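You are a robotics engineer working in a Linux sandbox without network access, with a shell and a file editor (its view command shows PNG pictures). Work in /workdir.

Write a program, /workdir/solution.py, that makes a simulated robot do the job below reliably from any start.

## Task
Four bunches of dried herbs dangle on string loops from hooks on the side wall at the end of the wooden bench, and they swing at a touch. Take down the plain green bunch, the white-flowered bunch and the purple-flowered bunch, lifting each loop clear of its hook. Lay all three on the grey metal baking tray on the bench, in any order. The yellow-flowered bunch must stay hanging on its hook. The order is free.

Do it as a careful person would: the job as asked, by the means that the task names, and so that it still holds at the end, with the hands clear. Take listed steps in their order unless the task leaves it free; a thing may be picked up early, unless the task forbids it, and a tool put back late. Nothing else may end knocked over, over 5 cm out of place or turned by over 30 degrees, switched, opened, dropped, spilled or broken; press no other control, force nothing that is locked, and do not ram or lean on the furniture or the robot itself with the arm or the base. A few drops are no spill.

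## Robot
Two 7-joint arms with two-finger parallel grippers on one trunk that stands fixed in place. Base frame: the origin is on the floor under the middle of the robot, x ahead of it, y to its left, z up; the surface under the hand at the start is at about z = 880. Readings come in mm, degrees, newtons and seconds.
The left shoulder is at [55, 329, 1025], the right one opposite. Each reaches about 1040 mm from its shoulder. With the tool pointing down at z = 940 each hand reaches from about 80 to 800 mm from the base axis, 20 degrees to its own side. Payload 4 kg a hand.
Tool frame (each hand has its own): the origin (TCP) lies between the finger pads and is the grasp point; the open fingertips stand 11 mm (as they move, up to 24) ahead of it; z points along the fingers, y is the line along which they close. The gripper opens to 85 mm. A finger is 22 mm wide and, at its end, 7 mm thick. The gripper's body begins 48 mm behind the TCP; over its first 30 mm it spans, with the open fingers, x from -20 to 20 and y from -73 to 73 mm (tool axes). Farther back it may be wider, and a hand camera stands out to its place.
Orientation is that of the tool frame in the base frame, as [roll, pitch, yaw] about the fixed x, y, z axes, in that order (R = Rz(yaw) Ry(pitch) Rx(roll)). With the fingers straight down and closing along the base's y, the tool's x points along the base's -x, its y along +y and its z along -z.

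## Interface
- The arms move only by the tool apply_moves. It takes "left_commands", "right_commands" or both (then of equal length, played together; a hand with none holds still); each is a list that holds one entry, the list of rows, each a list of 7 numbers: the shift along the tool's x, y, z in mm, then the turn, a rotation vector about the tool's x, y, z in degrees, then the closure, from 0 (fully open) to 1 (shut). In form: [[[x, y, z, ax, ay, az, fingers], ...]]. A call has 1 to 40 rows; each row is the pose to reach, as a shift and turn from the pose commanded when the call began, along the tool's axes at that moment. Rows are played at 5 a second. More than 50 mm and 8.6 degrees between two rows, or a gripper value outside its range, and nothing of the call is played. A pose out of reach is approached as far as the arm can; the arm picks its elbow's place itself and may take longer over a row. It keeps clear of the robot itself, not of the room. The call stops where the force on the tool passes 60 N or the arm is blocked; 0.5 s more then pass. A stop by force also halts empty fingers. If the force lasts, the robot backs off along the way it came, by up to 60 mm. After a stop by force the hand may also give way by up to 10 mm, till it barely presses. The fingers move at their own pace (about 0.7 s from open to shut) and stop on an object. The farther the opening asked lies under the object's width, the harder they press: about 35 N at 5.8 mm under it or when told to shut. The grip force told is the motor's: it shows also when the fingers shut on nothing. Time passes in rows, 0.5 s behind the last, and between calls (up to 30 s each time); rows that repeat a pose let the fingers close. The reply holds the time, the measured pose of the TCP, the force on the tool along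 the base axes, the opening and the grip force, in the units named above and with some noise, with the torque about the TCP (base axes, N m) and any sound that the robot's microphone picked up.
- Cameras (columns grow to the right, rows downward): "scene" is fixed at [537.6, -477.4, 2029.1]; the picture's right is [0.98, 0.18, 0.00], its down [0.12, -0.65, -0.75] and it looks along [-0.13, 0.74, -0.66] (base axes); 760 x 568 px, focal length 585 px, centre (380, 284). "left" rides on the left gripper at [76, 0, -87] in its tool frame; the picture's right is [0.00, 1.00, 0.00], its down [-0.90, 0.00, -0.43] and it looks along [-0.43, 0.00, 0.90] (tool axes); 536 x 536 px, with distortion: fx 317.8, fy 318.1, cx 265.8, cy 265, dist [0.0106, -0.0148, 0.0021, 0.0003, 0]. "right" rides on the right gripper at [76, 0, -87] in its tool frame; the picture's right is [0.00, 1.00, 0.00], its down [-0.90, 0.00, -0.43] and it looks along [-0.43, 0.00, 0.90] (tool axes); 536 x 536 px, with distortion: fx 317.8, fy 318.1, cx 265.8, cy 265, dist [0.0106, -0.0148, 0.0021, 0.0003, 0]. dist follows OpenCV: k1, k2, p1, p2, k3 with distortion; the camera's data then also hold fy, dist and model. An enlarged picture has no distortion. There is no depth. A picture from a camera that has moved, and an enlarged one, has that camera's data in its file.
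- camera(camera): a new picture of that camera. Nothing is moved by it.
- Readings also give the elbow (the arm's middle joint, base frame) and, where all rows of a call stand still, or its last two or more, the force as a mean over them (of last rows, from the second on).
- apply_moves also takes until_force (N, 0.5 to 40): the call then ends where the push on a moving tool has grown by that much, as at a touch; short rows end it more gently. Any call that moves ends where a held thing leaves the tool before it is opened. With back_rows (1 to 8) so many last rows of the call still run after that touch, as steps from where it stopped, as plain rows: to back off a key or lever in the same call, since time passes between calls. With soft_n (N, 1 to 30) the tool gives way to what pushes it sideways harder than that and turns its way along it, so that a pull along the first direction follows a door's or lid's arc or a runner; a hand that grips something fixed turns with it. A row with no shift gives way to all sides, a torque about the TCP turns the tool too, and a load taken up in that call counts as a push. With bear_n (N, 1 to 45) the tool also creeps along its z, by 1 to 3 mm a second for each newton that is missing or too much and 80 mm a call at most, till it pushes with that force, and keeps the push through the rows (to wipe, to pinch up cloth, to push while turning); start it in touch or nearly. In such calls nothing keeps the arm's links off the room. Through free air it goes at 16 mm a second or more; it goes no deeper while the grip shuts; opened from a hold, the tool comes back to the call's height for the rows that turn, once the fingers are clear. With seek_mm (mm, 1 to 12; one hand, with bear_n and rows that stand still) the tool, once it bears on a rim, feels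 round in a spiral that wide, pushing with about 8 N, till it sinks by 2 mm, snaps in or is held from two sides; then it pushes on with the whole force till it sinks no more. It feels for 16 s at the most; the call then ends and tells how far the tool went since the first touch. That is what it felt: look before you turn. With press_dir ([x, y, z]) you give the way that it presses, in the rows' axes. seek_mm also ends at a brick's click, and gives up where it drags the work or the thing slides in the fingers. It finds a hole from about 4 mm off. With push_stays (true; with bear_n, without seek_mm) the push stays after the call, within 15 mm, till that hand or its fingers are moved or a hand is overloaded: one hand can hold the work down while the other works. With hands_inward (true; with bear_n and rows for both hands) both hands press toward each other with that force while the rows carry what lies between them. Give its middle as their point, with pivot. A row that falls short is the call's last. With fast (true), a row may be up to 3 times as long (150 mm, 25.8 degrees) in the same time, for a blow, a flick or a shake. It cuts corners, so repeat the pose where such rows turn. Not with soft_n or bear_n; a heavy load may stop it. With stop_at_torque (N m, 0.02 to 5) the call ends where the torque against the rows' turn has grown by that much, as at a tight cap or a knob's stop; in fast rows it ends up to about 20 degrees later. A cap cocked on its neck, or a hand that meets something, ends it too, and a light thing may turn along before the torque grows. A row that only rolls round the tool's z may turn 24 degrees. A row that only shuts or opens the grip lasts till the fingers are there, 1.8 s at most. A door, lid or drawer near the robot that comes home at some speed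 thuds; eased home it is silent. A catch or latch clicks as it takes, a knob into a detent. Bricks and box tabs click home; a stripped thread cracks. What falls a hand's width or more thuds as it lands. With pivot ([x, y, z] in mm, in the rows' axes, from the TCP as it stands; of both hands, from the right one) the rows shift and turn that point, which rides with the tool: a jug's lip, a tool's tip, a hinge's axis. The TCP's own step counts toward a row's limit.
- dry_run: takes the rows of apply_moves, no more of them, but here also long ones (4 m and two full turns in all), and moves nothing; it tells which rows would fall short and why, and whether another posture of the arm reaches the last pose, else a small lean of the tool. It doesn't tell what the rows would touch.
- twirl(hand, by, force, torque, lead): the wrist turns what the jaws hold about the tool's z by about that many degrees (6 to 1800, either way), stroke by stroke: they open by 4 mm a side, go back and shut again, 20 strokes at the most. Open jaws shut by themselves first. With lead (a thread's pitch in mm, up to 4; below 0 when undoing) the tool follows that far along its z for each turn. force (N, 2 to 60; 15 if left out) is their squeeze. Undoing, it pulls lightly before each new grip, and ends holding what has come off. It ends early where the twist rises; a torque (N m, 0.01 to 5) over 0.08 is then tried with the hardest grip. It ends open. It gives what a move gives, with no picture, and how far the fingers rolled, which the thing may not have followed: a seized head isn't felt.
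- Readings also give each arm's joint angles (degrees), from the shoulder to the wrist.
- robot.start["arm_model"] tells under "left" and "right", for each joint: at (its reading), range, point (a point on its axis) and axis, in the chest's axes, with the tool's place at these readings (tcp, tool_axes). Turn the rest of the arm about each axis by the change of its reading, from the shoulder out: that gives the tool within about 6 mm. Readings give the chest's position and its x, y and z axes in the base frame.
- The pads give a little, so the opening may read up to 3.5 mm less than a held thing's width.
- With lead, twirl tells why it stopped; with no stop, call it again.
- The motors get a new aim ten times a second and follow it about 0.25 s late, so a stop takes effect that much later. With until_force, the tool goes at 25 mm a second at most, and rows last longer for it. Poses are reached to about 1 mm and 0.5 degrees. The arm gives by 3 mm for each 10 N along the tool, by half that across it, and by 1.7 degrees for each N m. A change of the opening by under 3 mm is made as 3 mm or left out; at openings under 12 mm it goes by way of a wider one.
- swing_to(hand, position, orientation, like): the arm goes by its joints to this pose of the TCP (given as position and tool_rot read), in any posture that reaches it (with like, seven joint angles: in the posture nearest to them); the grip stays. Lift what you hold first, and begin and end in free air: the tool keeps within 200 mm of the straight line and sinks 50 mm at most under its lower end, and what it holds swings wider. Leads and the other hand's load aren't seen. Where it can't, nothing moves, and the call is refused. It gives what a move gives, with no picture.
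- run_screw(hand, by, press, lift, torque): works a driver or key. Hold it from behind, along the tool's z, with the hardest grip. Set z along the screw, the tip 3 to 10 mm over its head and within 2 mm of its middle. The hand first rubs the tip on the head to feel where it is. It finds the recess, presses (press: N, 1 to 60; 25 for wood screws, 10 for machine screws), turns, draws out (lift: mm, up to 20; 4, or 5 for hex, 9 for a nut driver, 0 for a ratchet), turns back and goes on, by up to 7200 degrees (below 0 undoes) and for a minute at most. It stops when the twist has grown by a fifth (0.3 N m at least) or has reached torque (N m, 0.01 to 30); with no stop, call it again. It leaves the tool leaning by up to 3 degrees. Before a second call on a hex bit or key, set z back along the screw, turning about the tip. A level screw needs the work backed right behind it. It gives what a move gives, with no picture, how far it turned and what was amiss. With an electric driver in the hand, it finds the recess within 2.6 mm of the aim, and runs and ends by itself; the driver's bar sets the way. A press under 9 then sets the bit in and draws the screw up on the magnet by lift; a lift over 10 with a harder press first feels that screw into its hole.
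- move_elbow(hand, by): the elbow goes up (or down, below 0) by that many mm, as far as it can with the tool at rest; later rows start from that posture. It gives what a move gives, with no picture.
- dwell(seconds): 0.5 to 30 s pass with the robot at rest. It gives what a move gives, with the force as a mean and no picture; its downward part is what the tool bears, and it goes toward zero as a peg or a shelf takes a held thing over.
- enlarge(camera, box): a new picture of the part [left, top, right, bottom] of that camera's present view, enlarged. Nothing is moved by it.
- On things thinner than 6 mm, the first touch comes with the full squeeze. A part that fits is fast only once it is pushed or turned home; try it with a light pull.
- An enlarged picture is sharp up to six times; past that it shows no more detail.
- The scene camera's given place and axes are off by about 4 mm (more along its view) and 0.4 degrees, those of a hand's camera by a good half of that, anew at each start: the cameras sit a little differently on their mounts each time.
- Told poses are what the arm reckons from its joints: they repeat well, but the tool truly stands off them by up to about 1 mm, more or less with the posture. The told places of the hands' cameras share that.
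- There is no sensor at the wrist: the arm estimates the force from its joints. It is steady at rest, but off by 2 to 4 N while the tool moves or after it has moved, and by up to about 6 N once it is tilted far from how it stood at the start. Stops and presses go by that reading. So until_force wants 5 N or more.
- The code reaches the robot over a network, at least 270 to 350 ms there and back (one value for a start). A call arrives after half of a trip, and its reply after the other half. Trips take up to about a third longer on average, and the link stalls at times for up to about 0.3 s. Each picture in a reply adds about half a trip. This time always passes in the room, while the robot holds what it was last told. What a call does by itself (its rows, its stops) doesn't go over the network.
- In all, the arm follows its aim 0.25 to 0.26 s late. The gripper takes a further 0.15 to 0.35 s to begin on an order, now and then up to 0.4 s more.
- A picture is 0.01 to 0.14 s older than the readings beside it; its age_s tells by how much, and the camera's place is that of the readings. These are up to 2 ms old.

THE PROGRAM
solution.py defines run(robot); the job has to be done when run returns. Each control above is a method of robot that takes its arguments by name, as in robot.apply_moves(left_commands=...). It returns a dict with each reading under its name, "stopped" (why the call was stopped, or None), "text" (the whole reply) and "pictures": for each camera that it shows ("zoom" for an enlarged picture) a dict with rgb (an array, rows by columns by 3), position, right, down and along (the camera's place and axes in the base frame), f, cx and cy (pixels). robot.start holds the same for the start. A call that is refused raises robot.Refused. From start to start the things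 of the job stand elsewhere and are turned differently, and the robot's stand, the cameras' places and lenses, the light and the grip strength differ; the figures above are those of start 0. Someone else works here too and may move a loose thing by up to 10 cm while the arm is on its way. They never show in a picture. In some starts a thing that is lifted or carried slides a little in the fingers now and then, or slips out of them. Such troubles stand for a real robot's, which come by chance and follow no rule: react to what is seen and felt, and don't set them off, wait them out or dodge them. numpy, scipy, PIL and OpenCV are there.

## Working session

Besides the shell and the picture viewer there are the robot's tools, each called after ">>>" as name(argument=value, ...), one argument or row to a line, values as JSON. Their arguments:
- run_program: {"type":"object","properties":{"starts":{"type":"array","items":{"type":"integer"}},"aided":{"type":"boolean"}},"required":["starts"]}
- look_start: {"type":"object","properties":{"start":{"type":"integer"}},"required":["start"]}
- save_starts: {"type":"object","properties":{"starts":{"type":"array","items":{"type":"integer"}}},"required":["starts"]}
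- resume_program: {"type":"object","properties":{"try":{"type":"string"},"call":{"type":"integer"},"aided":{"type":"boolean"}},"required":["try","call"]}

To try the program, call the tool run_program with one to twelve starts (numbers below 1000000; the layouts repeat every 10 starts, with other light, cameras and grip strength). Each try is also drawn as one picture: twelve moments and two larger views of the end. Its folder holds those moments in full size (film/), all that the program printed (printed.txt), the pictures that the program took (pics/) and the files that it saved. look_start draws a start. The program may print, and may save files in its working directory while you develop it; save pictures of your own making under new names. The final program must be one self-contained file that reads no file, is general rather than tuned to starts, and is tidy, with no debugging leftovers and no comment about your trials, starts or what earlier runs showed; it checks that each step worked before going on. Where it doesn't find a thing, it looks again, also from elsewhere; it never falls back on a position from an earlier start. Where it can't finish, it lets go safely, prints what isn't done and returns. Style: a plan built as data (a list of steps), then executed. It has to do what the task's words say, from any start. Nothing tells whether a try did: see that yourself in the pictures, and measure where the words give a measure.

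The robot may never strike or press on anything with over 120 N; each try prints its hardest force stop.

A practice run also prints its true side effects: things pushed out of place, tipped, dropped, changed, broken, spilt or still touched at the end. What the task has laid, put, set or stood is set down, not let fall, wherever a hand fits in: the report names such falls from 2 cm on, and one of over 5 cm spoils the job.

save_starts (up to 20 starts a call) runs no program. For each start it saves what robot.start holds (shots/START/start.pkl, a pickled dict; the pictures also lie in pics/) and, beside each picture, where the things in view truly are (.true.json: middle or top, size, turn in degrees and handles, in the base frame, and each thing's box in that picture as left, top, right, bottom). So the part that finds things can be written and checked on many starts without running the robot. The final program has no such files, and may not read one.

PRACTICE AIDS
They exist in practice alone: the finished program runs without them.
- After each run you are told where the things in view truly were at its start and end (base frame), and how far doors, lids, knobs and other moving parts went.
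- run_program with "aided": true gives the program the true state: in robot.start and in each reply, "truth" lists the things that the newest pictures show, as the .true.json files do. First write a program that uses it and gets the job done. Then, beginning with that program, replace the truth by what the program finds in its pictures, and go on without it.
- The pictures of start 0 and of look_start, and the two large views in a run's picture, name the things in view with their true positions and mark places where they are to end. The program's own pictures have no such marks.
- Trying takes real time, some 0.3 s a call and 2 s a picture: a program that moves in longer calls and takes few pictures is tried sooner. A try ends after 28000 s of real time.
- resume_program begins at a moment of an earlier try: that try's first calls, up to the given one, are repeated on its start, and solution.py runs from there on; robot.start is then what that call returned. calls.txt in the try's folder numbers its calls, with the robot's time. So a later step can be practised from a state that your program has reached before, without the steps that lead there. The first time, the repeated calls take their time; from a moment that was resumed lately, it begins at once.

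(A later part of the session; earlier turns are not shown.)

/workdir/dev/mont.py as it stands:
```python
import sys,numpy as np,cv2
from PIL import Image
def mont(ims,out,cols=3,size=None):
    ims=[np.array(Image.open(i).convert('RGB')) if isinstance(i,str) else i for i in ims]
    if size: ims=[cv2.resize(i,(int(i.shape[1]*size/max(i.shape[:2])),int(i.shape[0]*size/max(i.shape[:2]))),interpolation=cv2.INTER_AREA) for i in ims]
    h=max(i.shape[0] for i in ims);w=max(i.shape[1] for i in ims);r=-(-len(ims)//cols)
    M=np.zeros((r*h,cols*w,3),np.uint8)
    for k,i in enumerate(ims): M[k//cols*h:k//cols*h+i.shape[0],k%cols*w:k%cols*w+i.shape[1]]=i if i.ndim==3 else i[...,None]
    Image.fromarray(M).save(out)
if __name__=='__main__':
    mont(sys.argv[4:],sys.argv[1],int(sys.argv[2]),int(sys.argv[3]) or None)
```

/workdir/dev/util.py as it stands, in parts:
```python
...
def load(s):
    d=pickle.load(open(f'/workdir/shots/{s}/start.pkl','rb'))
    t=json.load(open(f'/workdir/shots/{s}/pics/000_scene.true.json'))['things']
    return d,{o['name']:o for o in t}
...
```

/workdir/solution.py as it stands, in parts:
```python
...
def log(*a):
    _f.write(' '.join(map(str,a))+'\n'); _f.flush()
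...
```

>>> run_program(
  starts=[1,6,8,9,12,14,15,17,18,19],
  aided=true,
)

```text
start 1: the program ran to its end; ended at 131 s after 68 calls; force stops 0; side effects: none; picture: runs/005_start1/film.png
truly, at the start (base frame, mm): dried mint bunch middle [190.0, 680.0, 1295.0], turned 0.0 degrees; baking tray middle [361.0, 325.0, 889.0], turned 98.0 degrees; dried yarrow bunch middle [320.0, 680.0, 1295.0], turned 0.0 degrees; dried oregano bunch middle [450.0, 680.0, 1295.0], turned 0.0 degrees; dried tansy bunch middle [580.0, 680.0, 1295.0], turned 0.0 degrees; pitter plunger middle [400.0, -490.0, 1045.0], slid to -0.0 (shut 0.0, open 36.0); cherry middle [342.0, -368.0, 894.0], turned 86.0 degrees; cherry middle [328.0, -352.0, 894.0], turned 176.0 degrees; cherry middle [329.0, -384.0, 894.0], turned -6.0 degrees; cherry middle [316.0, -369.0, 894.0], turned -103.0 degrees; cherry saucer middle [330.0, -370.0, 888.0], turned -90.0 degrees; cherry pitter middle [407.0, -490.0, 942.0], turned -90.0 degrees; washed jar middle [330.0, -150.0, 939.0], turned -90.0 degrees; jar steriliser lid middle [618.0, -200.0, 1104.0], turned to -0.0 degrees (shut 0.0, open 92.0); jar steriliser switch middle [474.0, -172.0, 914.0], turned to -12.0 degrees (shut -12.0, open 12.0); seamer ram middle [640.0, 531.0, 1060.0], slid to 0.0 (shut 0.0, open 40.0)
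truly, at the end (base frame, mm): dried mint bunch middle [288.0, 323.0, 909.0], turned 1.0 degrees; baking tray middle [361.0, 325.0, 889.0], turned 98.0 degrees; dried yarrow bunch middle [369.0, 332.0, 909.0], turned 8.0 degrees; dried oregano bunch middle [432.0, 344.0, 909.0], turned 16.0 degrees; dried tansy bunch middle [580.0, 680.0, 1295.0], turned 0.0 degrees; pitter plunger middle [400.0, -490.0, 1045.0], slid to -0.0 (shut 0.0, open 36.0); cherry middle [342.0, -368.0, 894.0], turned 86.0 degrees; cherry middle [328.0, -352.0, 894.0], turned 176.0 degrees; cherry middle [329.0, -384.0, 894.0], turned -6.0 degrees; cherry middle [316.0, -369.0, 894.0], turned -103.0 degrees; cherry saucer middle [330.0, -370.0, 888.0], turned -90.0 degrees; cherry pitter middle [407.0, -490.0, 942.0], turned -90.0 degrees; washed jar middle [330.0, -150.0, 939.0], turned -90.0 degrees; jar steriliser lid middle [618.0, -200.0, 1104.0], turned to -0.0 degrees (shut 0.0, open 92.0); jar steriliser switch middle [474.0, -172.0, 914.0], turned to -12.0 degrees (shut -12.0, open 12.0); seamer lever middle [670.0, 491.0, 1218.0], turned to -0.0 degrees (shut 0.0, open 85.0)
truly, parts that move: pitter plunger slides from 0 (shut) to 36 (open) mm: -0 at the start, -0 to -0 on the way, -0 at the end; jar steriliser lid turns from 0 (shut) to 92 (open) degrees: -0 at the start, -0 to -0 on the way, -0 at the end; jar steriliser switch turns from -12 (shut) to 12 (open) degrees: -12 at the start, -12 to -12 on the way, -12 at the end; seamer ram slides from 0 (shut) to 40 (open) mm: 0 at the start, 0 to 0 on the way, 0 at the end; seamer lever turns from 0 (shut) to 85 (open) degrees: -0 at the start, -0 to -0 on the way, -0 at the end

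start 6: the program ran to its end; ended at 142 s after 72 calls; force stops 0; side effects: none; picture: runs/005_start6/film.png
truly, at the start (base frame, mm): dried mint bunch middle [240.0, 780.0, 1295.0], turned 0.0 degrees; baking tray middle [382.0, 330.0, 889.0], turned -90.0 degrees; dried yarrow bunch middle [370.0, 780.0, 1295.0], turned 0.0 degrees; dried oregano bunch middle [500.0, 780.0, 1295.0], turned 0.0 degrees; dried tansy bunch middle [630.0, 780.0, 1295.0], turned 0.0 degrees; pitter plunger middle [450.0, -390.0, 1045.0], slid to -0.0 (shut 0.0, open 36.0); cherry pitter middle [457.0, -390.0, 942.0], turned -90.0 degrees; cherry middle [379.0, -284.0, 894.0], turned -6.0 degrees; cherry middle [366.0, -269.0, 894.0], turned -103.0 degrees; cherry middle [392.0, -268.0, 894.0], turned 86.0 degrees; cherry middle [378.0, -252.0, 894.0], turned 176.0 degrees; cherry saucer middle [380.0, -270.0, 888.0], turned -90.0 degrees; washed jar middle [380.0, -50.0, 939.0], turned -90.0 degrees; jar steriliser switch middle [524.0, -72.0, 914.0], turned to -12.0 degrees (shut -12.0, open 12.0); jar steriliser lid middle [668.0, -100.0, 1104.0], turned to -0.0 degrees (shut 0.0, open 92.0); jar steriliser middle [671.0, -100.0, 985.0], turned -90.0 degrees
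truly, at the end (base frame, mm): dried mint bunch middle [327.0, 334.0, 909.0], turned -8.0 degrees; baking tray middle [382.0, 330.0, 889.0], turned -90.0 degrees; dried yarrow bunch middle [390.0, 335.0, 909.0], turned 0.0 degrees; dried oregano bunch middle [456.0, 338.0, 909.0], turned 7.0 degrees; dried tansy bunch middle [630.0, 780.0, 1295.0], turned 0.0 degrees; pitter plunger middle [450.0, -390.0, 1045.0], slid to -0.0 (shut 0.0, open 36.0); cherry pitter middle [457.0, -390.0, 942.0], turned -90.0 degrees; cherry middle [379.0, -284.0, 894.0], turned -6.0 degrees; seamer lever middle [652.0, 494.0, 1218.0], turned to -0.0 degrees (shut 0.0, open 85.0); cherry middle [366.0, -269.0, 894.0], turned -103.0 degrees; cherry middle [392.0, -268.0, 894.0], turned 86.0 degrees; cherry middle [378.0, -252.0, 894.0], turned 176.0 degrees; cherry saucer middle [380.0, -270.0, 888.0], turned -90.0 degrees; seamer ram middle [622.0, 534.0, 1060.0], slid to 0.0 (shut 0.0, open 40.0); washed jar middle [380.0, -50.0, 939.0], turned -90.0 degrees; seamer crank middle [692.0, 594.0, 1080.0], turned to -0.0 degrees (shut 0.0, open 360.0)
truly, parts that move: pitter plunger slides from 0 (shut) to 36 (open) mm: -0 at the start, -0 to -0 on the way, -0 at the end; jar steriliser switch turns from -12 (shut) to 12 (open) degrees: -12 at the start, -12 to -12 on the way, -12 at the end; jar steriliser lid turns from 0 (shut) to 92 (open) degrees: -0 at the start, -0 to -0 on the way, -0 at the end; seamer lever turns from 0 (shut) to 85 (open) degrees: -0 at the start, -0 to -0 on the way, -0 at the end; seamer ram slides from 0 (shut) to 40 (open) mm: 0 at the start, 0 to 0 on the way, 0 at the end; seamer crank turns from 0 (shut) to 360 (open) degrees: -0 at the start, -0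 to -0 on the way, -0 at the end; medicine cupboard door turns from 0 (shut) to 105 (open) degrees: 0 at the start, 0 to 0 on the way, 0 at the end

start 8: the program ran to its end; ended at 138 s after 68 calls; force stops 0; side effects: none; picture: runs/005_start8/film.png
truly, at the start (base frame, mm): dried mint bunch middle [190.0, 730.0, 1295.0], turned 0.0 degrees; baking tray middle [362.0, 333.0, 889.0], turned 89.0 degrees; dried yarrow bunch middle [320.0, 730.0, 1295.0], turned 0.0 degrees; dried oregano bunch middle [450.0, 730.0, 1295.0], turned 0.0 degrees; dried tansy bunch middle [580.0, 730.0, 1295.0], turned 0.0 degrees; pitter plunger middle [400.0, -440.0, 1045.0], slid to -0.0 (shut 0.0, open 36.0); cherry pitter middle [407.0, -440.0, 942.0], turned -90.0 degrees; cherry middle [342.0, -318.0, 894.0], turned 86.0 degrees; cherry middle [329.0, -334.0, 894.0], turned -6.0 degrees; cherry middle [328.0, -302.0, 894.0], turned 176.0 degrees; cherry middle [316.0, -319.0, 894.0], turned -103.0 degrees; cherry saucer middle [330.0, -320.0, 888.0], turned -90.0 degrees; seamer ram middle [640.0, 443.0, 1060.0], slid to 0.0 (shut 0.0, open 40.0); jar steriliser lid middle [618.0, -150.0, 1104.0], turned to -0.0 degrees (shut 0.0, open 92.0); washed jar middle [330.0, -100.0, 939.0], turned -90.0 degrees; seamer lever middle [670.0, 403.0, 1218.0], turned to -0.0 degrees (shut 0.0, open 85.0)
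truly, at the end (base frame, mm): dried mint bunch middle [289.0, 341.0, 909.0], turned -8.0 degrees; baking tray middle [362.0, 333.0, 889.0], turned 89.0 degrees; dried yarrow bunch middle [362.0, 339.0, 909.0], turned 3.0 degrees; dried oregano bunch middle [434.0, 339.0, 909.0], turned 6.0 degrees; dried tansy bunch middle [580.0, 730.0, 1295.0], turned 0.0 degrees; pitter plunger middle [400.0, -440.0, 1045.0], slid to -0.0 (shut 0.0, open 36.0); cherry pitter middle [407.0, -440.0, 942.0], turned -90.0 degrees; cherry middle [342.0, -318.0, 894.0], turned 86.0 degrees; cherry middle [329.0, -334.0, 894.0], turned -6.0 degrees; cherry middle [328.0, -302.0, 894.0], turned 176.0 degrees; cherry middle [316.0, -319.0, 894.0], turned -103.0 degrees; cherry saucer middle [330.0, -320.0, 888.0], turned -90.0 degrees; jar steriliser lid middle [618.0, -150.0, 1104.0], turned to -0.0 degrees (shut 0.0, open 92.0); seamer lever middle [670.0, 403.0, 1218.0], turned to -0.0 degrees (shut 0.0, open 85.0); washed jar middle [330.0, -100.0, 939.0], turned -90.0 degrees; jar steriliser switch middle [474.0, -122.0, 914.0], turned to -12.0 degrees (shut -12.0, open 12.0)
truly, parts that move: pitter plunger slides from 0 (shut) to 36 (open) mm: -0 at the start, -0 to -0 on the way, -0 at the end; seamer ram slides from 0 (shut) to 40 (open) mm: 0 at the start, 0 to 0 on the way, 0 at the end; jar steriliser lid turns from 0 (shut) to 92 (open) degrees: -0 at the start, -0 to -0 on the way, -0 at the end; seamer lever turns from 0 (shut) to 85 (open) degrees: -0 at the start, -0 to -0 on the way, -0 at the end; jar steriliser switch turns from -12 (shut) to 12 (open) degrees: -12 at the start, -12 to -12 on the way, -12 at the end

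start 9: the program ran to its end; ended at 125 s after 63 calls; force stops 0; side effects: none; picture: runs/005_start9/film.png
truly, at the start (base frame, mm): dried mint bunch middle [190.0, 780.0, 1295.0], turned 0.0 degrees; baking tray middle [365.0, 303.0, 889.0], turned -92.0 degrees; dried yarrow bunch middle [320.0, 780.0, 1295.0], turned 0.0 degrees; dried oregano bunch middle [450.0, 780.0, 1295.0], turned 0.0 degrees; dried tansy bunch middle [580.0, 780.0, 1295.0], turned 0.0 degrees; pitter plunger middle [400.0, -390.0, 1045.0], slid to -0.0 (shut 0.0, open 36.0); cherry pitter middle [407.0, -390.0, 942.0], turned -90.0 degrees; cherry middle [329.0, -284.0, 894.0], turned -6.0 degrees; cherry middle [342.0, -268.0, 894.0], turned 86.0 degrees; cherry middle [316.0, -269.0, 894.0], turned -103.0 degrees; cherry middle [328.0, -252.0, 894.0], turned 176.0 degrees; cherry saucer middle [330.0, -270.0, 888.0], turned -90.0 degrees; jar steriliser lid middle [618.0, -100.0, 1104.0], turned to -0.0 degrees (shut 0.0, open 92.0); washed jar middle [330.0, -50.0, 939.0], turned -90.0 degrees; jar steriliser switch middle [474.0, -72.0, 914.0], turned to -12.0 degrees (shut -12.0, open 12.0); jar steriliser middle [621.0, -100.0, 985.0], turned -90.0 degrees
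truly, at the end (base frame, mm): dried mint bunch middle [310.0, 309.0, 909.0], turned -9.0 degrees; baking tray middle [365.0, 303.0, 889.0], turned -92.0 degrees; dried yarrow bunch middle [497.0, 720.0, 1034.0], turned 88.0 degrees; dried oregano bunch middle [439.0, 306.0, 909.0], turned 5.0 degrees; dried tansy bunch middle [580.0, 780.0, 1295.0], turned 0.0 degrees; pitter plunger middle [400.0, -390.0, 1045.0], slid to -0.0 (shut 0.0, open 36.0); cherry pitter middle [407.0, -390.0, 942.0], turned -90.0 degrees; cherry middle [329.0, -284.0, 894.0], turned -6.0 degrees; cherry middle [342.0, -268.0, 894.0], turned 86.0 degrees; cherry middle [316.0, -269.0, 894.0], turned -103.0 degrees; cherry middle [328.0, -252.0, 894.0], turned 176.0 degrees; cherry saucer middle [330.0, -270.0, 888.0], turned -90.0 degrees; seamer lever middle [670.0, 541.0, 1218.0], turned to -0.0 degrees (shut 0.0, open 85.0); jar steriliser lid middle [618.0, -100.0, 1104.0], turned to -0.0 degrees (shut 0.0, open 92.0); washed jar middle [330.0, -50.0, 939.0], turned -90.0 degrees; jar steriliser switch middle [474.0, -72.0, 914.0], turned to -12.0 degrees (shut -12.0, open 12.0)
truly, parts that move: pitter plunger slides from 0 (shut) to 36 (open) mm: -0 at the start, -0 to -0 on the way, -0 at the end; jar steriliser lid turns from 0 (shut) to 92 (open) degrees: -0 at the start, -0 to -0 on the way, -0 at the end; jar steriliser switch turns from -12 (shut) to 12 (open) degrees: -12 at the start, -12 to -12 on the way, -12 at the end; seamer lever turns from 0 (shut) to 85 (open) degrees: -0 at the start, -0 to -0 on the way, -0 at the end; capper lever turns from 0 (shut) to 85 (open) degrees: -0 at the start, -0 to -0 on the way, -0 at the end; seamer ram slides from 0 (shut) to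 40 (open) mm: 0 at the start, 0 to 0 on the way, 0 at the end; capper ram slides from 0 (shut) to 35 (open) mm: 0 at the start, 0 to 0 on the way, 0 at the end

start 12: the program ran to its end; ended at 149 s after 70 calls; force stops 0; side effects: none; picture: runs/005_start12/film.png
truly, at the start (base frame, mm): dried mint bunch middle [140.0, 780.0, 1295.0], turned 0.0 degrees; baking tray middle [320.0, 349.0, 889.0], turned 2.0 degrees; dried yarrow bunch middle [270.0, 780.0, 1295.0], turned 0.0 degrees; dried oregano bunch middle [400.0, 780.0, 1295.0], turned 0.0 degrees; dried tansy bunch middle [530.0, 780.0, 1295.0], turned 0.0 degrees; pitter plunger middle [350.0, -390.0, 1045.0], slid to -0.0 (shut 0.0, open 36.0); cherry pitter middle [357.0, -390.0, 942.0], turned -90.0 degrees; cherry middle [292.0, -268.0, 894.0], turned 86.0 degrees; cherry middle [279.0, -284.0, 894.0], turned -6.0 degrees; cherry middle [266.0, -269.0, 894.0], turned -103.0 degrees; cherry middle [278.0, -252.0, 894.0], turned 176.0 degrees; cherry saucer middle [280.0, -270.0, 888.0], turned -90.0 degrees; jar steriliser lid middle [568.0, -100.0, 1104.0], turned to -0.0 degrees (shut 0.0, open 92.0); jar steriliser switch middle [424.0, -72.0, 914.0], turned to -12.0 degrees (shut -12.0, open 12.0); washed jar middle [280.0, -50.0, 939.0], turned -90.0 degrees; jar steriliser middle [571.0, -100.0, 985.0], turned -90.0 degrees
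truly, at the end (base frame, mm): dried mint bunch middle [318.0, 422.0, 909.0], turned -96.0 degrees; baking tray middle [320.0, 349.0, 889.0], turned 2.0 degrees; dried yarrow bunch middle [317.0, 347.0, 909.0], turned -85.0 degrees; dried oregano bunch middle [326.0, 274.0, 909.0], turned -82.0 degrees; dried tansy bunch middle [530.0, 780.0, 1295.0], turned 0.0 degrees; pitter plunger middle [350.0, -390.0, 1045.0], slid to -0.0 (shut 0.0, open 36.0); cherry pitter middle [357.0, -390.0, 942.0], turned -90.0 degrees; cherry middle [292.0, -268.0, 894.0], turned 86.0 degrees; cherry middle [279.0, -284.0, 894.0], turned -6.0 degrees; cherry middle [266.0, -269.0, 894.0], turned -103.0 degrees; cherry middle [278.0, -252.0, 894.0], turned 176.0 degrees; cherry saucer middle [280.0, -270.0, 888.0], turned -90.0 degrees; jar steriliser lid middle [568.0, -100.0, 1104.0], turned to -0.0 degrees (shut 0.0, open 92.0); seamer lever middle [620.0, 464.0, 1218.0], turned to -0.0 degrees (shut 0.0, open 85.0); jar steriliser switch middle [424.0, -72.0, 914.0], turned to -12.0 degrees (shut -12.0, open 12.0); seamer ram middle [590.0, 504.0, 1060.0], slid to 0.0 (shut 0.0, open 40.0)
truly, parts that move: pitter plunger slides from 0 (shut) to 36 (open) mm: -0 at the start, -0 to -0 on the way, -0 at the end; jar steriliser lid turns from 0 (shut) to 92 (open) degrees: -0 at the start, -0 to -0 on the way, -0 at the end; jar steriliser switch turns from -12 (shut) to 12 (open) degrees: -12 at the start, -12 to -12 on the way, -12 at the end; seamer lever turns from 0 (shut) to 85 (open) degrees: -0 at the start, -0 to -0 on the way, -0 at the end; seamer ram slides from 0 (shut) to 40 (open) mm: 0 at the start, 0 to 0 on the way, 0 at the end; capper ram slides from 0 (shut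) to 35 (open) mm: 0 at the start, 0 to 0 on the way, 0 at the end; capper lever turns from 0 (shut) to 85 (open) degrees: -0 at the start, -0 to -0 on the way, -0 at the end; seamer crank turns from 0 (shut) to 360 (open) degrees: -0 at the start, -0 to -0 on the way, -0 at the end

start 14: the program ran to its end; ended at 132 s after 69 calls; force stops 0; side effects: none; picture: runs/005_start14/film.png
truly, at the start (base frame, mm): dried mint bunch middle [140.0, 680.0, 1295.0], turned 0.0 degrees; baking tray middle [296.0, 510.0, 889.0], turned 88.0 degrees; dried yarrow bunch middle [270.0, 680.0, 1295.0], turned 0.0 degrees; dried oregano bunch middle [400.0, 680.0, 1295.0], turned 0.0 degrees; dried tansy bunch middle [530.0, 680.0, 1295.0], turned 0.0 degrees; pitter plunger middle [350.0, -490.0, 1045.0], slid to -0.0 (shut 0.0, open 36.0); jar steriliser lid middle [568.0, -200.0, 1104.0], turned to -0.0 degrees (shut 0.0, open 92.0); cherry middle [292.0, -368.0, 894.0], turned 86.0 degrees; cherry pitter middle [357.0, -490.0, 942.0], turned -90.0 degrees; cherry middle [278.0, -352.0, 894.0], turned 176.0 degrees; cherry middle [279.0, -384.0, 894.0], turned -6.0 degrees; cherry middle [266.0, -369.0, 894.0], turned -103.0 degrees; cherry saucer middle [280.0, -370.0, 888.0], turned -90.0 degrees; jar steriliser switch middle [424.0, -172.0, 914.0], turned to -12.0 degrees (shut -12.0, open 12.0); washed jar middle [280.0, -150.0, 939.0], turned -90.0 degrees; jar steriliser middle [571.0, -200.0, 985.0], turned -90.0 degrees
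truly, at the end (base frame, mm): dried mint bunch middle [370.0, 516.0, 909.0], turned 5.0 degrees; baking tray middle [296.0, 510.0, 889.0], turned 88.0 degrees; dried yarrow bunch middle [224.0, 521.0, 909.0], turned -10.0 degrees; dried oregano bunch middle [288.0, 516.0, 909.0], turned -2.0 degrees; dried tansy bunch middle [530.0, 680.0, 1295.0], turned 0.0 degrees; pitter plunger middle [350.0, -490.0, 1045.0], slid to -0.0 (shut 0.0, open 36.0); jar steriliser lid middle [568.0, -200.0, 1104.0], turned to -0.0 degrees (shut 0.0, open 92.0); cherry middle [292.0, -368.0, 894.0], turned 86.0 degrees; cherry pitter middle [357.0, -490.0, 942.0], turned -90.0 degrees; cherry middle [278.0, -352.0, 894.0], turned 176.0 degrees; cherry middle [279.0, -384.0, 894.0], turned -6.0 degrees; cherry middle [266.0, -369.0, 894.0], turned -103.0 degrees; cherry saucer middle [280.0, -370.0, 888.0], turned -90.0 degrees; jar steriliser switch middle [424.0, -172.0, 914.0], turned to -12.0 degrees (shut -12.0, open 12.0); washed jar middle [280.0, -150.0, 939.0], turned -90.0 degrees; jar steriliser middle [571.0, -200.0, 985.0], turned -90.0 degrees
truly, parts that move: pitter plunger slides from 0 (shut) to 36 (open) mm: -0 at the start, -0 to -0 on the way, -0 at the end; jar steriliser lid turns from 0 (shut) to 92 (open) degrees: -0 at the start, -0 to -0 on the way, -0 at the end; jar steriliser switch turns from -12 (shut) to 12 (open) degrees: -12 at the start, -12 to -12 on the way, -12 at the end; seamer lever turns from 0 (shut) to 85 (open) degrees: -0 at the start, -0 to -0 on the way, -0 at the end; seamer ram slides from 0 (shut) to 40 (open) mm: 0 at the start, 0 to 0 on the way, 0 at the end

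start 15: the program ran to its end; ended at 138 s after 69 calls; force stops 0; side effects: none; picture: runs/005_start15/film.png
truly, at the start (base frame, mm): dried mint bunch middle [240.0, 730.0, 1295.0], turned 0.0 degrees; baking tray middle [423.0, 364.0, 889.0], turned 88.0 degrees; dried yarrow bunch middle [370.0, 730.0, 1295.0], turned 0.0 degrees; dried oregano bunch middle [500.0, 730.0, 1295.0], turned 0.0 degrees; dried tansy bunch middle [630.0, 730.0, 1295.0], turned 0.0 degrees; pitter plunger middle [450.0, -440.0, 1045.0], slid to -0.0 (shut 0.0, open 36.0); cherry middle [379.0, -334.0, 894.0], turned -6.0 degrees; cherry middle [366.0, -319.0, 894.0], turned -103.0 degrees; cherry middle [392.0, -318.0, 894.0], turned 86.0 degrees; cherry middle [378.0, -302.0, 894.0], turned 176.0 degrees; cherry saucer middle [380.0, -320.0, 888.0], turned -90.0 degrees; cherry pitter middle [457.0, -440.0, 942.0], turned -90.0 degrees; washed jar middle [380.0, -100.0, 939.0], turned -90.0 degrees; jar steriliser switch middle [524.0, -122.0, 914.0], turned to -12.0 degrees (shut -12.0, open 12.0); jar steriliser lid middle [668.0, -150.0, 1104.0], turned to -0.0 degrees (shut 0.0, open 92.0); washed jar middle [380.0, 0.0, 939.0], turned -90.0 degrees
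truly, at the end (base frame, mm): dried mint bunch middle [350.0, 375.0, 909.0], turned -9.0 degrees; baking tray middle [423.0, 364.0, 889.0], turned 88.0 degrees; dried yarrow bunch middle [423.0, 370.0, 909.0], turned 2.0 degrees; dried oregano bunch middle [497.0, 369.0, 909.0], turned 5.0 degrees; dried tansy bunch middle [630.0, 730.0, 1295.0], turned 0.0 degrees; pitter plunger middle [450.0, -440.0, 1045.0], slid to -0.0 (shut 0.0, open 36.0); cherry middle [379.0, -334.0, 894.0], turned -6.0 degrees; cherry middle [366.0, -319.0, 894.0], turned -103.0 degrees; cherry middle [392.0, -318.0, 894.0], turned 86.0 degrees; cherry middle [378.0, -302.0, 894.0], turned 176.0 degrees; cherry saucer middle [380.0, -320.0, 888.0], turned -90.0 degrees; cherry pitter middle [457.0, -440.0, 942.0], turned -90.0 degrees; washed jar middle [380.0, -100.0, 939.0], turned -90.0 degrees; jar steriliser switch middle [524.0, -122.0, 914.0], turned to -12.0 degrees (shut -12.0, open 12.0); jar steriliser lid middle [668.0, -150.0, 1104.0], turned to -0.0 degrees (shut 0.0, open 92.0); seamer ram middle [690.0, 543.0, 1060.0], slid to 0.0 (shut 0.0, open 40.0)
truly, parts that move: pitter plunger slides from 0 (shut) to 36 (open) mm: -0 at the start, -0 to -0 on the way, -0 at the end; jar steriliser switch turns from -12 (shut) to 12 (open) degrees: -12 at the start, -12 to -12 on the way, -12 at the end; jar steriliser lid turns from 0 (shut) to 92 (open) degrees: -0 at the start, -0 to -0 on the way, -0 at the end; seamer lever turns from 0 (shut) to 85 (open) degrees: -0 at the start, -0 to -0 on the way, -0 at the end; seamer ram slides from 0 (shut) to 40 (open) mm: 0 at the start, 0 to 0 on the way, 0 at the end

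start 17: the program ran to its end; ended at 131 s after 68 calls; force stops 0; side effects: none; picture: runs/005_start17/film.png
truly, at the start (base frame, mm): dried mint bunch middle [140.0, 680.0, 1295.0], turned 0.0 degrees; baking tray middle [328.0, 467.0, 889.0], turned -84.0 degrees; dried yarrow bunch middle [270.0, 680.0, 1295.0], turned 0.0 degrees; dried oregano bunch middle [400.0, 680.0, 1295.0], turned 0.0 degrees; dried tansy bunch middle [530.0, 680.0, 1295.0], turned 0.0 degrees; pitter plunger middle [350.0, -490.0, 1045.0], slid to -0.0 (shut 0.0, open 36.0); jar steriliser lid middle [568.0, -200.0, 1104.0], turned to -0.0 degrees (shut 0.0, open 92.0); cherry middle [292.0, -368.0, 894.0], turned 86.0 degrees; cherry pitter middle [357.0, -490.0, 942.0], turned -90.0 degrees; cherry middle [278.0, -352.0, 894.0], turned 176.0 degrees; cherry middle [279.0, -384.0, 894.0], turned -6.0 degrees; cherry middle [266.0, -369.0, 894.0], turned -103.0 degrees; cherry saucer middle [280.0, -370.0, 888.0], turned -90.0 degrees; jar steriliser switch middle [424.0, -172.0, 914.0], turned to -12.0 degrees (shut -12.0, open 12.0); washed jar middle [280.0, -150.0, 939.0], turned -90.0 degrees; jar steriliser middle [571.0, -200.0, 985.0], turned -90.0 degrees
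truly, at the end (base frame, mm): dried mint bunch middle [398.0, 479.0, 909.0], turned 15.0 degrees; baking tray middle [328.0, 467.0, 889.0], turned -84.0 degrees; dried yarrow bunch middle [261.0, 466.0, 909.0], turned -5.0 degrees; dried oregano bunch middle [325.0, 473.0, 909.0], turned 2.0 degrees; dried tansy bunch middle [530.0, 680.0, 1295.0], turned 0.0 degrees; pitter plunger middle [350.0, -490.0, 1045.0], slid to -0.0 (shut 0.0, open 36.0); jar steriliser lid middle [568.0, -200.0, 1104.0], turned to -0.0 degrees (shut 0.0, open 92.0); cherry middle [292.0, -368.0, 894.0], turned 86.0 degrees; cherry pitter middle [357.0, -490.0, 942.0], turned -90.0 degrees; cherry middle [278.0, -352.0, 894.0], turned 176.0 degrees; cherry middle [279.0, -384.0, 894.0], turned -6.0 degrees; cherry middle [266.0, -369.0, 894.0], turned -103.0 degrees; cherry saucer middle [280.0, -370.0, 888.0], turned -90.0 degrees; jar steriliser switch middle [424.0, -172.0, 914.0], turned to -12.0 degrees (shut -12.0, open 12.0); washed jar middle [280.0, -150.0, 939.0], turned -90.0 degrees; jar steriliser middle [571.0, -200.0, 985.0], turned -90.0 degrees
truly, parts that move: pitter plunger slides from 0 (shut) to 36 (open) mm: -0 at the start, -0 to -0 on the way, -0 at the end; jar steriliser lid turns from 0 (shut) to 92 (open) degrees: -0 at the start, -0 to -0 on the way, -0 at the end; jar steriliser switch turns from -12 (shut) to 12 (open) degrees: -12 at the start, -12 to -12 on the way, -12 at the end; seamer lever turns from 0 (shut) to 85 (open) degrees: -0 at the start, -0 to -0 on the way, -0 at the end; seamer ram slides from 0 (shut) to 40 (open) mm: 0 at the start, 0 to 0 on the way, 0 at the end

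start 18: the program ran to its end; ended at 135 s after 69 calls; force stops 0; side effects: none; picture: runs/005_start18/film.png
truly, at the start (base frame, mm): dried mint bunch middle [190.0, 730.0, 1295.0], turned 0.0 degrees; baking tray middle [362.0, 333.0, 889.0], turned 89.0 degrees; dried yarrow bunch middle [320.0, 730.0, 1295.0], turned 0.0 degrees; dried oregano bunch middle [450.0, 730.0, 1295.0], turned 0.0 degrees; dried tansy bunch middle [580.0, 730.0, 1295.0], turned 0.0 degrees; pitter plunger middle [400.0, -440.0, 1045.0], slid to -0.0 (shut 0.0, open 36.0); cherry pitter middle [407.0, -440.0, 942.0], turned -90.0 degrees; cherry middle [342.0, -318.0, 894.0], turned 86.0 degrees; cherry middle [329.0, -334.0, 894.0], turned -6.0 degrees; cherry middle [328.0, -302.0, 894.0], turned 176.0 degrees; cherry middle [316.0, -319.0, 894.0], turned -103.0 degrees; cherry saucer middle [330.0, -320.0, 888.0], turned -90.0 degrees; seamer ram middle [640.0, 443.0, 1060.0], slid to 0.0 (shut 0.0, open 40.0); jar steriliser lid middle [618.0, -150.0, 1104.0], turned to -0.0 degrees (shut 0.0, open 92.0); washed jar middle [330.0, -100.0, 939.0], turned -90.0 degrees; seamer lever middle [670.0, 403.0, 1218.0], turned to -0.0 degrees (shut 0.0, open 85.0)
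truly, at the end (base frame, mm): dried mint bunch middle [307.0, 336.0, 909.0], turned -9.0 degrees; baking tray middle [362.0, 333.0, 889.0], turned 89.0 degrees; dried yarrow bunch middle [370.0, 338.0, 909.0], turned -1.0 degrees; dried oregano bunch middle [433.0, 341.0, 909.0], turned 8.0 degrees; dried tansy bunch middle [580.0, 730.0, 1295.0], turned 0.0 degrees; pitter plunger middle [400.0, -440.0, 1045.0], slid to -0.0 (shut 0.0, open 36.0); cherry pitter middle [407.0, -440.0, 942.0], turned -90.0 degrees; cherry middle [342.0, -318.0, 894.0], turned 86.0 degrees; cherry middle [329.0, -334.0, 894.0], turned -6.0 degrees; cherry middle [328.0, -302.0, 894.0], turned 176.0 degrees; cherry middle [316.0, -319.0, 894.0], turned -103.0 degrees; cherry saucer middle [330.0, -320.0, 888.0], turned -90.0 degrees; jar steriliser lid middle [618.0, -150.0, 1104.0], turned to -0.0 degrees (shut 0.0, open 92.0); seamer lever middle [670.0, 403.0, 1218.0], turned to -0.0 degrees (shut 0.0, open 85.0); washed jar middle [330.0, -100.0, 939.0], turned -90.0 degrees; jar steriliser switch middle [474.0, -122.0, 914.0], turned to -12.0 degrees (shut -12.0, open 12.0)
truly, parts that move: pitter plunger slides from 0 (shut) to 36 (open) mm: -0 at the start, -0 to -0 on the way, -0 at the end; seamer ram slides from 0 (shut) to 40 (open) mm: 0 at the start, 0 to 0 on the way, 0 at the end; jar steriliser lid turns from 0 (shut) to 92 (open) degrees: -0 at the start, -0 to -0 on the way, -0 at the end; seamer lever turns from 0 (shut) to 85 (open) degrees: -0 at the start, -0 to -0 on the way, -0 at the end; jar steriliser switch turns from -12 (shut) to 12 (open) degrees: -12 at the start, -12 to -12 on the way, -12 at the end

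start 19: the program ran to its end; ended at 141 s after 74 calls; force stops 0; side effects: none; picture: runs/005_start19/film.png
truly, at the start (base frame, mm): dried mint bunch middle [190.0, 780.0, 1295.0], turned 0.0 degrees; baking tray middle [365.0, 303.0, 889.0], turned -92.0 degrees; dried yarrow bunch middle [320.0, 780.0, 1295.0], turned 0.0 degrees; dried oregano bunch middle [450.0, 780.0, 1295.0], turned 0.0 degrees; dried tansy bunch middle [580.0, 780.0, 1295.0], turned 0.0 degrees; pitter plunger middle [400.0, -390.0, 1045.0], slid to -0.0 (shut 0.0, open 36.0); cherry pitter middle [407.0, -390.0, 942.0], turned -90.0 degrees; cherry middle [329.0, -284.0, 894.0], turned -6.0 degrees; cherry middle [342.0, -268.0, 894.0], turned 86.0 degrees; cherry middle [316.0, -269.0, 894.0], turned -103.0 degrees; cherry middle [328.0, -252.0, 894.0], turned 176.0 degrees; cherry saucer middle [330.0, -270.0, 888.0], turned -90.0 degrees; jar steriliser lid middle [618.0, -100.0, 1104.0], turned to -0.0 degrees (shut 0.0, open 92.0); capper ram middle [700.0, 230.0, 1154.0], slid to 0.0 (shut 0.0, open 35.0); washed jar middle [330.0, -50.0, 939.0], turned -90.0 degrees; washed jar middle [330.0, 50.0, 939.0], turned -90.0 degrees
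truly, at the end (base frame, mm): dried mint bunch middle [295.0, 303.0, 909.0], turned -8.0 degrees; baking tray middle [365.0, 302.0, 889.0], turned -92.0 degrees; dried yarrow bunch middle [363.0, 298.0, 909.0], turned -3.0 degrees; dried oregano bunch middle [438.0, 307.0, 909.0], turned 5.0 degrees; dried tansy bunch middle [580.0, 780.0, 1295.0], turned 0.0 degrees; pitter plunger middle [400.0, -390.0, 1045.0], slid to -0.0 (shut 0.0, open 36.0); cherry pitter middle [407.0, -390.0, 942.0], turned -90.0 degrees; cherry middle [329.0, -284.0, 894.0], turned -6.0 degrees; cherry middle [342.0, -268.0, 894.0], turned 86.0 degrees; cherry middle [316.0, -269.0, 894.0], turned -103.0 degrees; cherry middle [328.0, -252.0, 894.0], turned 176.0 degrees; cherry saucer middle [330.0, -270.0, 888.0], turned -90.0 degrees; seamer lever middle [670.0, 541.0, 1218.0], turned to -0.0 degrees (shut 0.0, open 85.0); jar steriliser lid middle [618.0, -100.0, 1104.0], turned to -0.0 degrees (shut 0.0, open 92.0); washed jar middle [330.0, -50.0, 939.0], turned -90.0 degrees; jar steriliser switch middle [474.0, -72.0, 914.0], turned to -12.0 degrees (shut -12.0, open 12.0)
truly, parts that move: pitter plunger slides from 0 (shut) to 36 (open) mm: -0 at the start, -0 to -0 on the way, -0 at the end; jar steriliser lid turns from 0 (shut) to 92 (open) degrees: -0 at the start, -0 to -0 on the way, -0 at the end; capper ram slides from 0 (shut) to 35 (open) mm: 0 at the start, 0 to 0 on the way, 0 at the end; seamer lever turns from 0 (shut) to 85 (open) degrees: -0 at the start, -0 to -0 on the way, -0 at the end; jar steriliser switch turns from -12 (shut) to 12 (open) degrees: -12 at the start, -12 to -12 on the way, -12 at the end; capper lever turns from 0 (shut) to 85 (open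) degrees: -0 at the start, -0 to -0 on the way, -0 at the end; seamer ram slides from 0 (shut) to 40 (open) mm: 0 at the start, 0 to 0 on the way, 0 at the end
```

```bash
cd /workdir && for s in 1 6 8 9 12 14 15 17 18 19; do echo "== $s"; python3 - <<EOF
import re
out=''
for l in open('runs/005_start$s/log.txt'):
    w=l.split()
    if l.startswith('GRIP AT'): out+='\n'+w[2]
    elif w[0] in('grip','carry','lay','out','near') and not l.startswith(' '):
        m=re.search(r' w (\S+) (\S+)',l); out+=f' {w[0][0]}{m[1]}/{float(m[2]):.0f}'
    elif l.startswith('     ') and w[0] in ('near',):
        m=re.search(r'inhand (\[.*?\]) droop (\S+)',l); out+=f' <{m[1].strip("[]").split()[0]} d{m[2]}>'
print(out.strip())
EOF
done; sed -n '5,22p' runs/005_start9/log.txt | cut -c1-330
```

```text
== 1
23.0 g25.6/10 g25.2/21 o25.2/21 c25.2/21 c25.2/21 n25.2/21 <4.1 d1.0> l25.2/21
19.0 g24.4/24 o24.4/24 c24.4/24 c24.4/24 n24.4/23 <2.7 d1.0> l24.4/23
21.0 g24.8/16 o24.8/16 c24.8/16 c24.8/16 n24.8/15 <0.8 d26.0> l24.8/15
== 6
19.0 g25.5/13 g25.3/20 o25.3/21 c25.3/20 c25.3/20 n25.3/20 <3.4 d3.0> l25.3/20
23.0 g26.0/4 g25.3/11 g24.9/20 o24.9/20 c24.9/21 c24.9/20 n24.9/20 <2.5 d3.0> l24.9/20
21.0 g25.5/9 g25.3/13 g24.9/20 o24.9/21 c24.9/20 c24.9/20 n24.9/21 <3.2 d1.0> l24.9/20
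== 8
21.0 g24.7/16 o24.7/16 c24.7/15 c24.7/15 n24.3/15 <0.3 d25.0> l24.3/15
19.0 g24.7/23 o24.7/24 c23.9/21 c23.9/20 n23.9/20 <-0.1 d6.0> l23.6/20
23.0 g25.5/9 g24.7/20 o24.7/20 c24.7/20 c24.7/19 n24.7/20 <2.9 d2.0> l23.9/17
== 9
19.0 g24.8/21 o24.8/21 c18.2/0
23.0 g26.1/8 g25.1/19 o25.1/19 c24.4/15 c24.1/15 n24.1/14 <-1.5 d22.0> l24.1/14
21.0 g25.1/14 g26.4/33 o26.4/34 c26.4/34 c24.4/22 n24.4/22 <-2.4 d2.0> l24.4/23
== 12
21.0 g25.1/13 g24.8/22 o24.8/22 c24.8/22 c23.2/19 n22.7/18 <-4.9 d26.0> l22.7/18
19.0 g25.1/20 o25.1/20 c24.0/16 c23.5/16 n21.9/10 <-8.6 d26.0> l21.6/10
23.0 g25.7/5 g24.8/16 o24.8/16 c24.8/17 c21.9/5 g21.3/16 n20.8/16 <-9.7 d26.0> l20.5/14
== 14
21.0 g25.2/14 o25.2/14 c25.2/14 c25.2/14 g24.4/26 n24.4/26 <1.9 d12.0> l24.4/26
23.0 g26.0/6 g25.2/17 o25.2/17 c25.2/17 c25.2/16 n24.8/17 <1.3 d13.0> l24.8/16
19.0 g24.8/17 o24.8/17 c24.8/17 c24.8/17 n24.8/17 <0.5 d20.0> l24.8/16
== 15
19.0 g25.2/19 o25.2/19 c25.2/19 c25.2/19 n25.2/16 <0.2 d26.0> l25.2/16
23.0 g26.1/8 g25.2/15 o25.2/15 c25.2/15 c24.9/14 n24.4/13 <-2. d26.0> l24.4/12
21.0 g25.5/13 g25.2/23 o25.2/24 c25.2/24 c25.2/23 n25.2/24 <3.4 d1.0> l25.2/24
== 17
21.0 g24.8/16 o24.8/16 c24.8/15 c24.4/15 n23.9/13 <-1.2 d26.0> l23.7/12
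19.0 g24.8/22 o24.8/23 c24.8/23 c24.8/23 n24.8/23 <2. d26.0> l24.4/22
23.0 g25.2/7 g24.4/18 o24.4/19 c24.4/18 c23.9/17 n22.8/12 <-3.3 d26.0> l22.4/7
== 18
19.0 g25.2/22 o25.2/22 c25.2/22 c25.2/22 n25.2/22 <2.7 d1.0> l25.2/22
23.0 g25.8/11 g25.2/20 o25.2/20 c25.2/20 c25.2/20 n25.2/20 <4.2 d1.0> l25.2/20
21.0 g25.2/14 o25.2/14 c25.2/14 c24.8/13 g24.5/24 n24.5/24 <-0.1 d25.0> l24.1/23
== 19
19.0 g25.7/12 g25.1/22 o25.1/21 c23.8/14 c23.1/14 g22.8/22 n22.4/20 <-4.3 d24.0> l22.4/19
23.0 g26.1/4 g25.7/11 g25.1/17 o25.1/17 c25.1/17 c24.1/13 g23.8/22 n23.1/20 <-2.9 d26.0> l23.1/19
21.0 g25.7/8 g25.1/13 g24.8/21 o24.8/20 c22.8/16 c20.5/12 n20.1/11 <-11. d26.0> l18.8/9
PLAN (35.0, ('yarrow', 'oregano', 'mint'), (0, -1, 1), [-4, -4, -4])
GRIP AT 19.0
front 18.1 [329.8, 519.8, 1349.9] F [-0.2, 0.7, 0.9] w 85.1 0.0 q [-81, -22, -78, 107, 70, 82, -101] [24, 172, 1413] 
pre 20.0 [319.6, 674.9, 1364.4] F [-0.2, -0.5, 1.1] w 85.1 0.1 q [-79, -10, -59, 109, 86, 68, -104] [37, 253, 1438] 
      pre yarrow [320.0, 780.0, 1295.0] tilt 0 inhand [  2.6   1.  105.1] droop -0.0 side 0.0 tray [365.0, 303.0, 889.0] -92.0
in 22.8 [321.0, 774.0, 1363.6] F [0.1, 0.9, 1.9] w 85.1 0.0 q [-82, 0, -53, 105, 98, 62, -107] [51, 323, 1446] 
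grip 25.4 [320.9, 773.5, 1363.6] F [0.6, 0.9, 2.0] w 24.8 21.4 q [-82, 0, -53, 105, 98, 62, -107] [51, 323, 1446] 
      grip yarrow [321.0, 780.0, 1296.0] tilt 1 inhand [3.4 0.1 6.5] droop 0.0 side -0.0 tray [365.0, 303.0, 889.0] -92.0
lift 27.7 [320.3, 773.4, 1392.5] F [-0.7, -0.5, 1.6] w 24.8 21.8 q [-82, -2, -51, 101, 94, 60, -101] [49, 311, 1445] 
out 30.6 [319.6, 724.6, 1393.9] F [0.1, 0.8, 1.0] w 24.8 21.2 q [-84, -7, -56, 103, 88, 62, -100] [45, 272, 1441] 
      out yarrow [320.0, 731.0, 1326.0] tilt 1 inhand [ 3.1 -0.6  6.4] droop -0.0 side -1.0 tray [365.0, 303.0, 889.0] -92.0
carry 33.5 [359.6, 609.2, 1370.0] F [-0.5, -0.2, 2.1] w 18.2 0.0 q [-82, -5, -77, 90, 69, 84, -87] [44, 286, 1443] stopped in row 6 (left hand): the held thing left the tool; the commanded pose is now the measured one
   TEXT ['heard: thud', 'stopped in row 6 (left hand): the held thing left the tool; the commanded pose is now the measured one']
away 36.9 [369.5, 490.0, 1290.2] F [0.0, 0.6, -0.4] w 18.2 0.1 q [-61, 12, -69, 58, 34, 116, -83] [90, 404, 1438] 
open 39.1 [369.5, 490.2, 1290.2] F [0.2, 0.6, -0.5] w 85.1 0.1 q [-61, 12, -69, 58, 34, 116, -83] [91, 404, 1438] 
      tray yarrow [497.0, 720.0, 1034.0] tilt 0 inhand [153.4 127.5 251.4] droop 70.0 side -0.0 tray [365.0, 303.0, 889.0] -92.0
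PLAN (35.0, ('oregano', 'mint'), (-1, 1), [-4, -4])
GRIP AT 23.0
```

```bash
cd /workdir/dev && cp ../solution.py aided_v2.py && python3 -c "
import pickle
from mont import *
rec=pickle.load(open(f'../runs/005_start9/rec.pkl','rb'))
print([r['name'] for r in rec])
i=[r['name'] for r in rec].index('lost_scene')
mont([r['pic']['rgb'] for r in rec[i-1:i+2]],'a.png',3,500)
"
```

```text
['s1', 's2', 'tray', 'pre', 'grip', 'out', 'lost_scene', 'tray', 'pre', 'grip', 'out', 'above', 'near', 'open', 'tray', 'pre', 'grip', 'out', 'above', 'near', 'open', 'tray']
```

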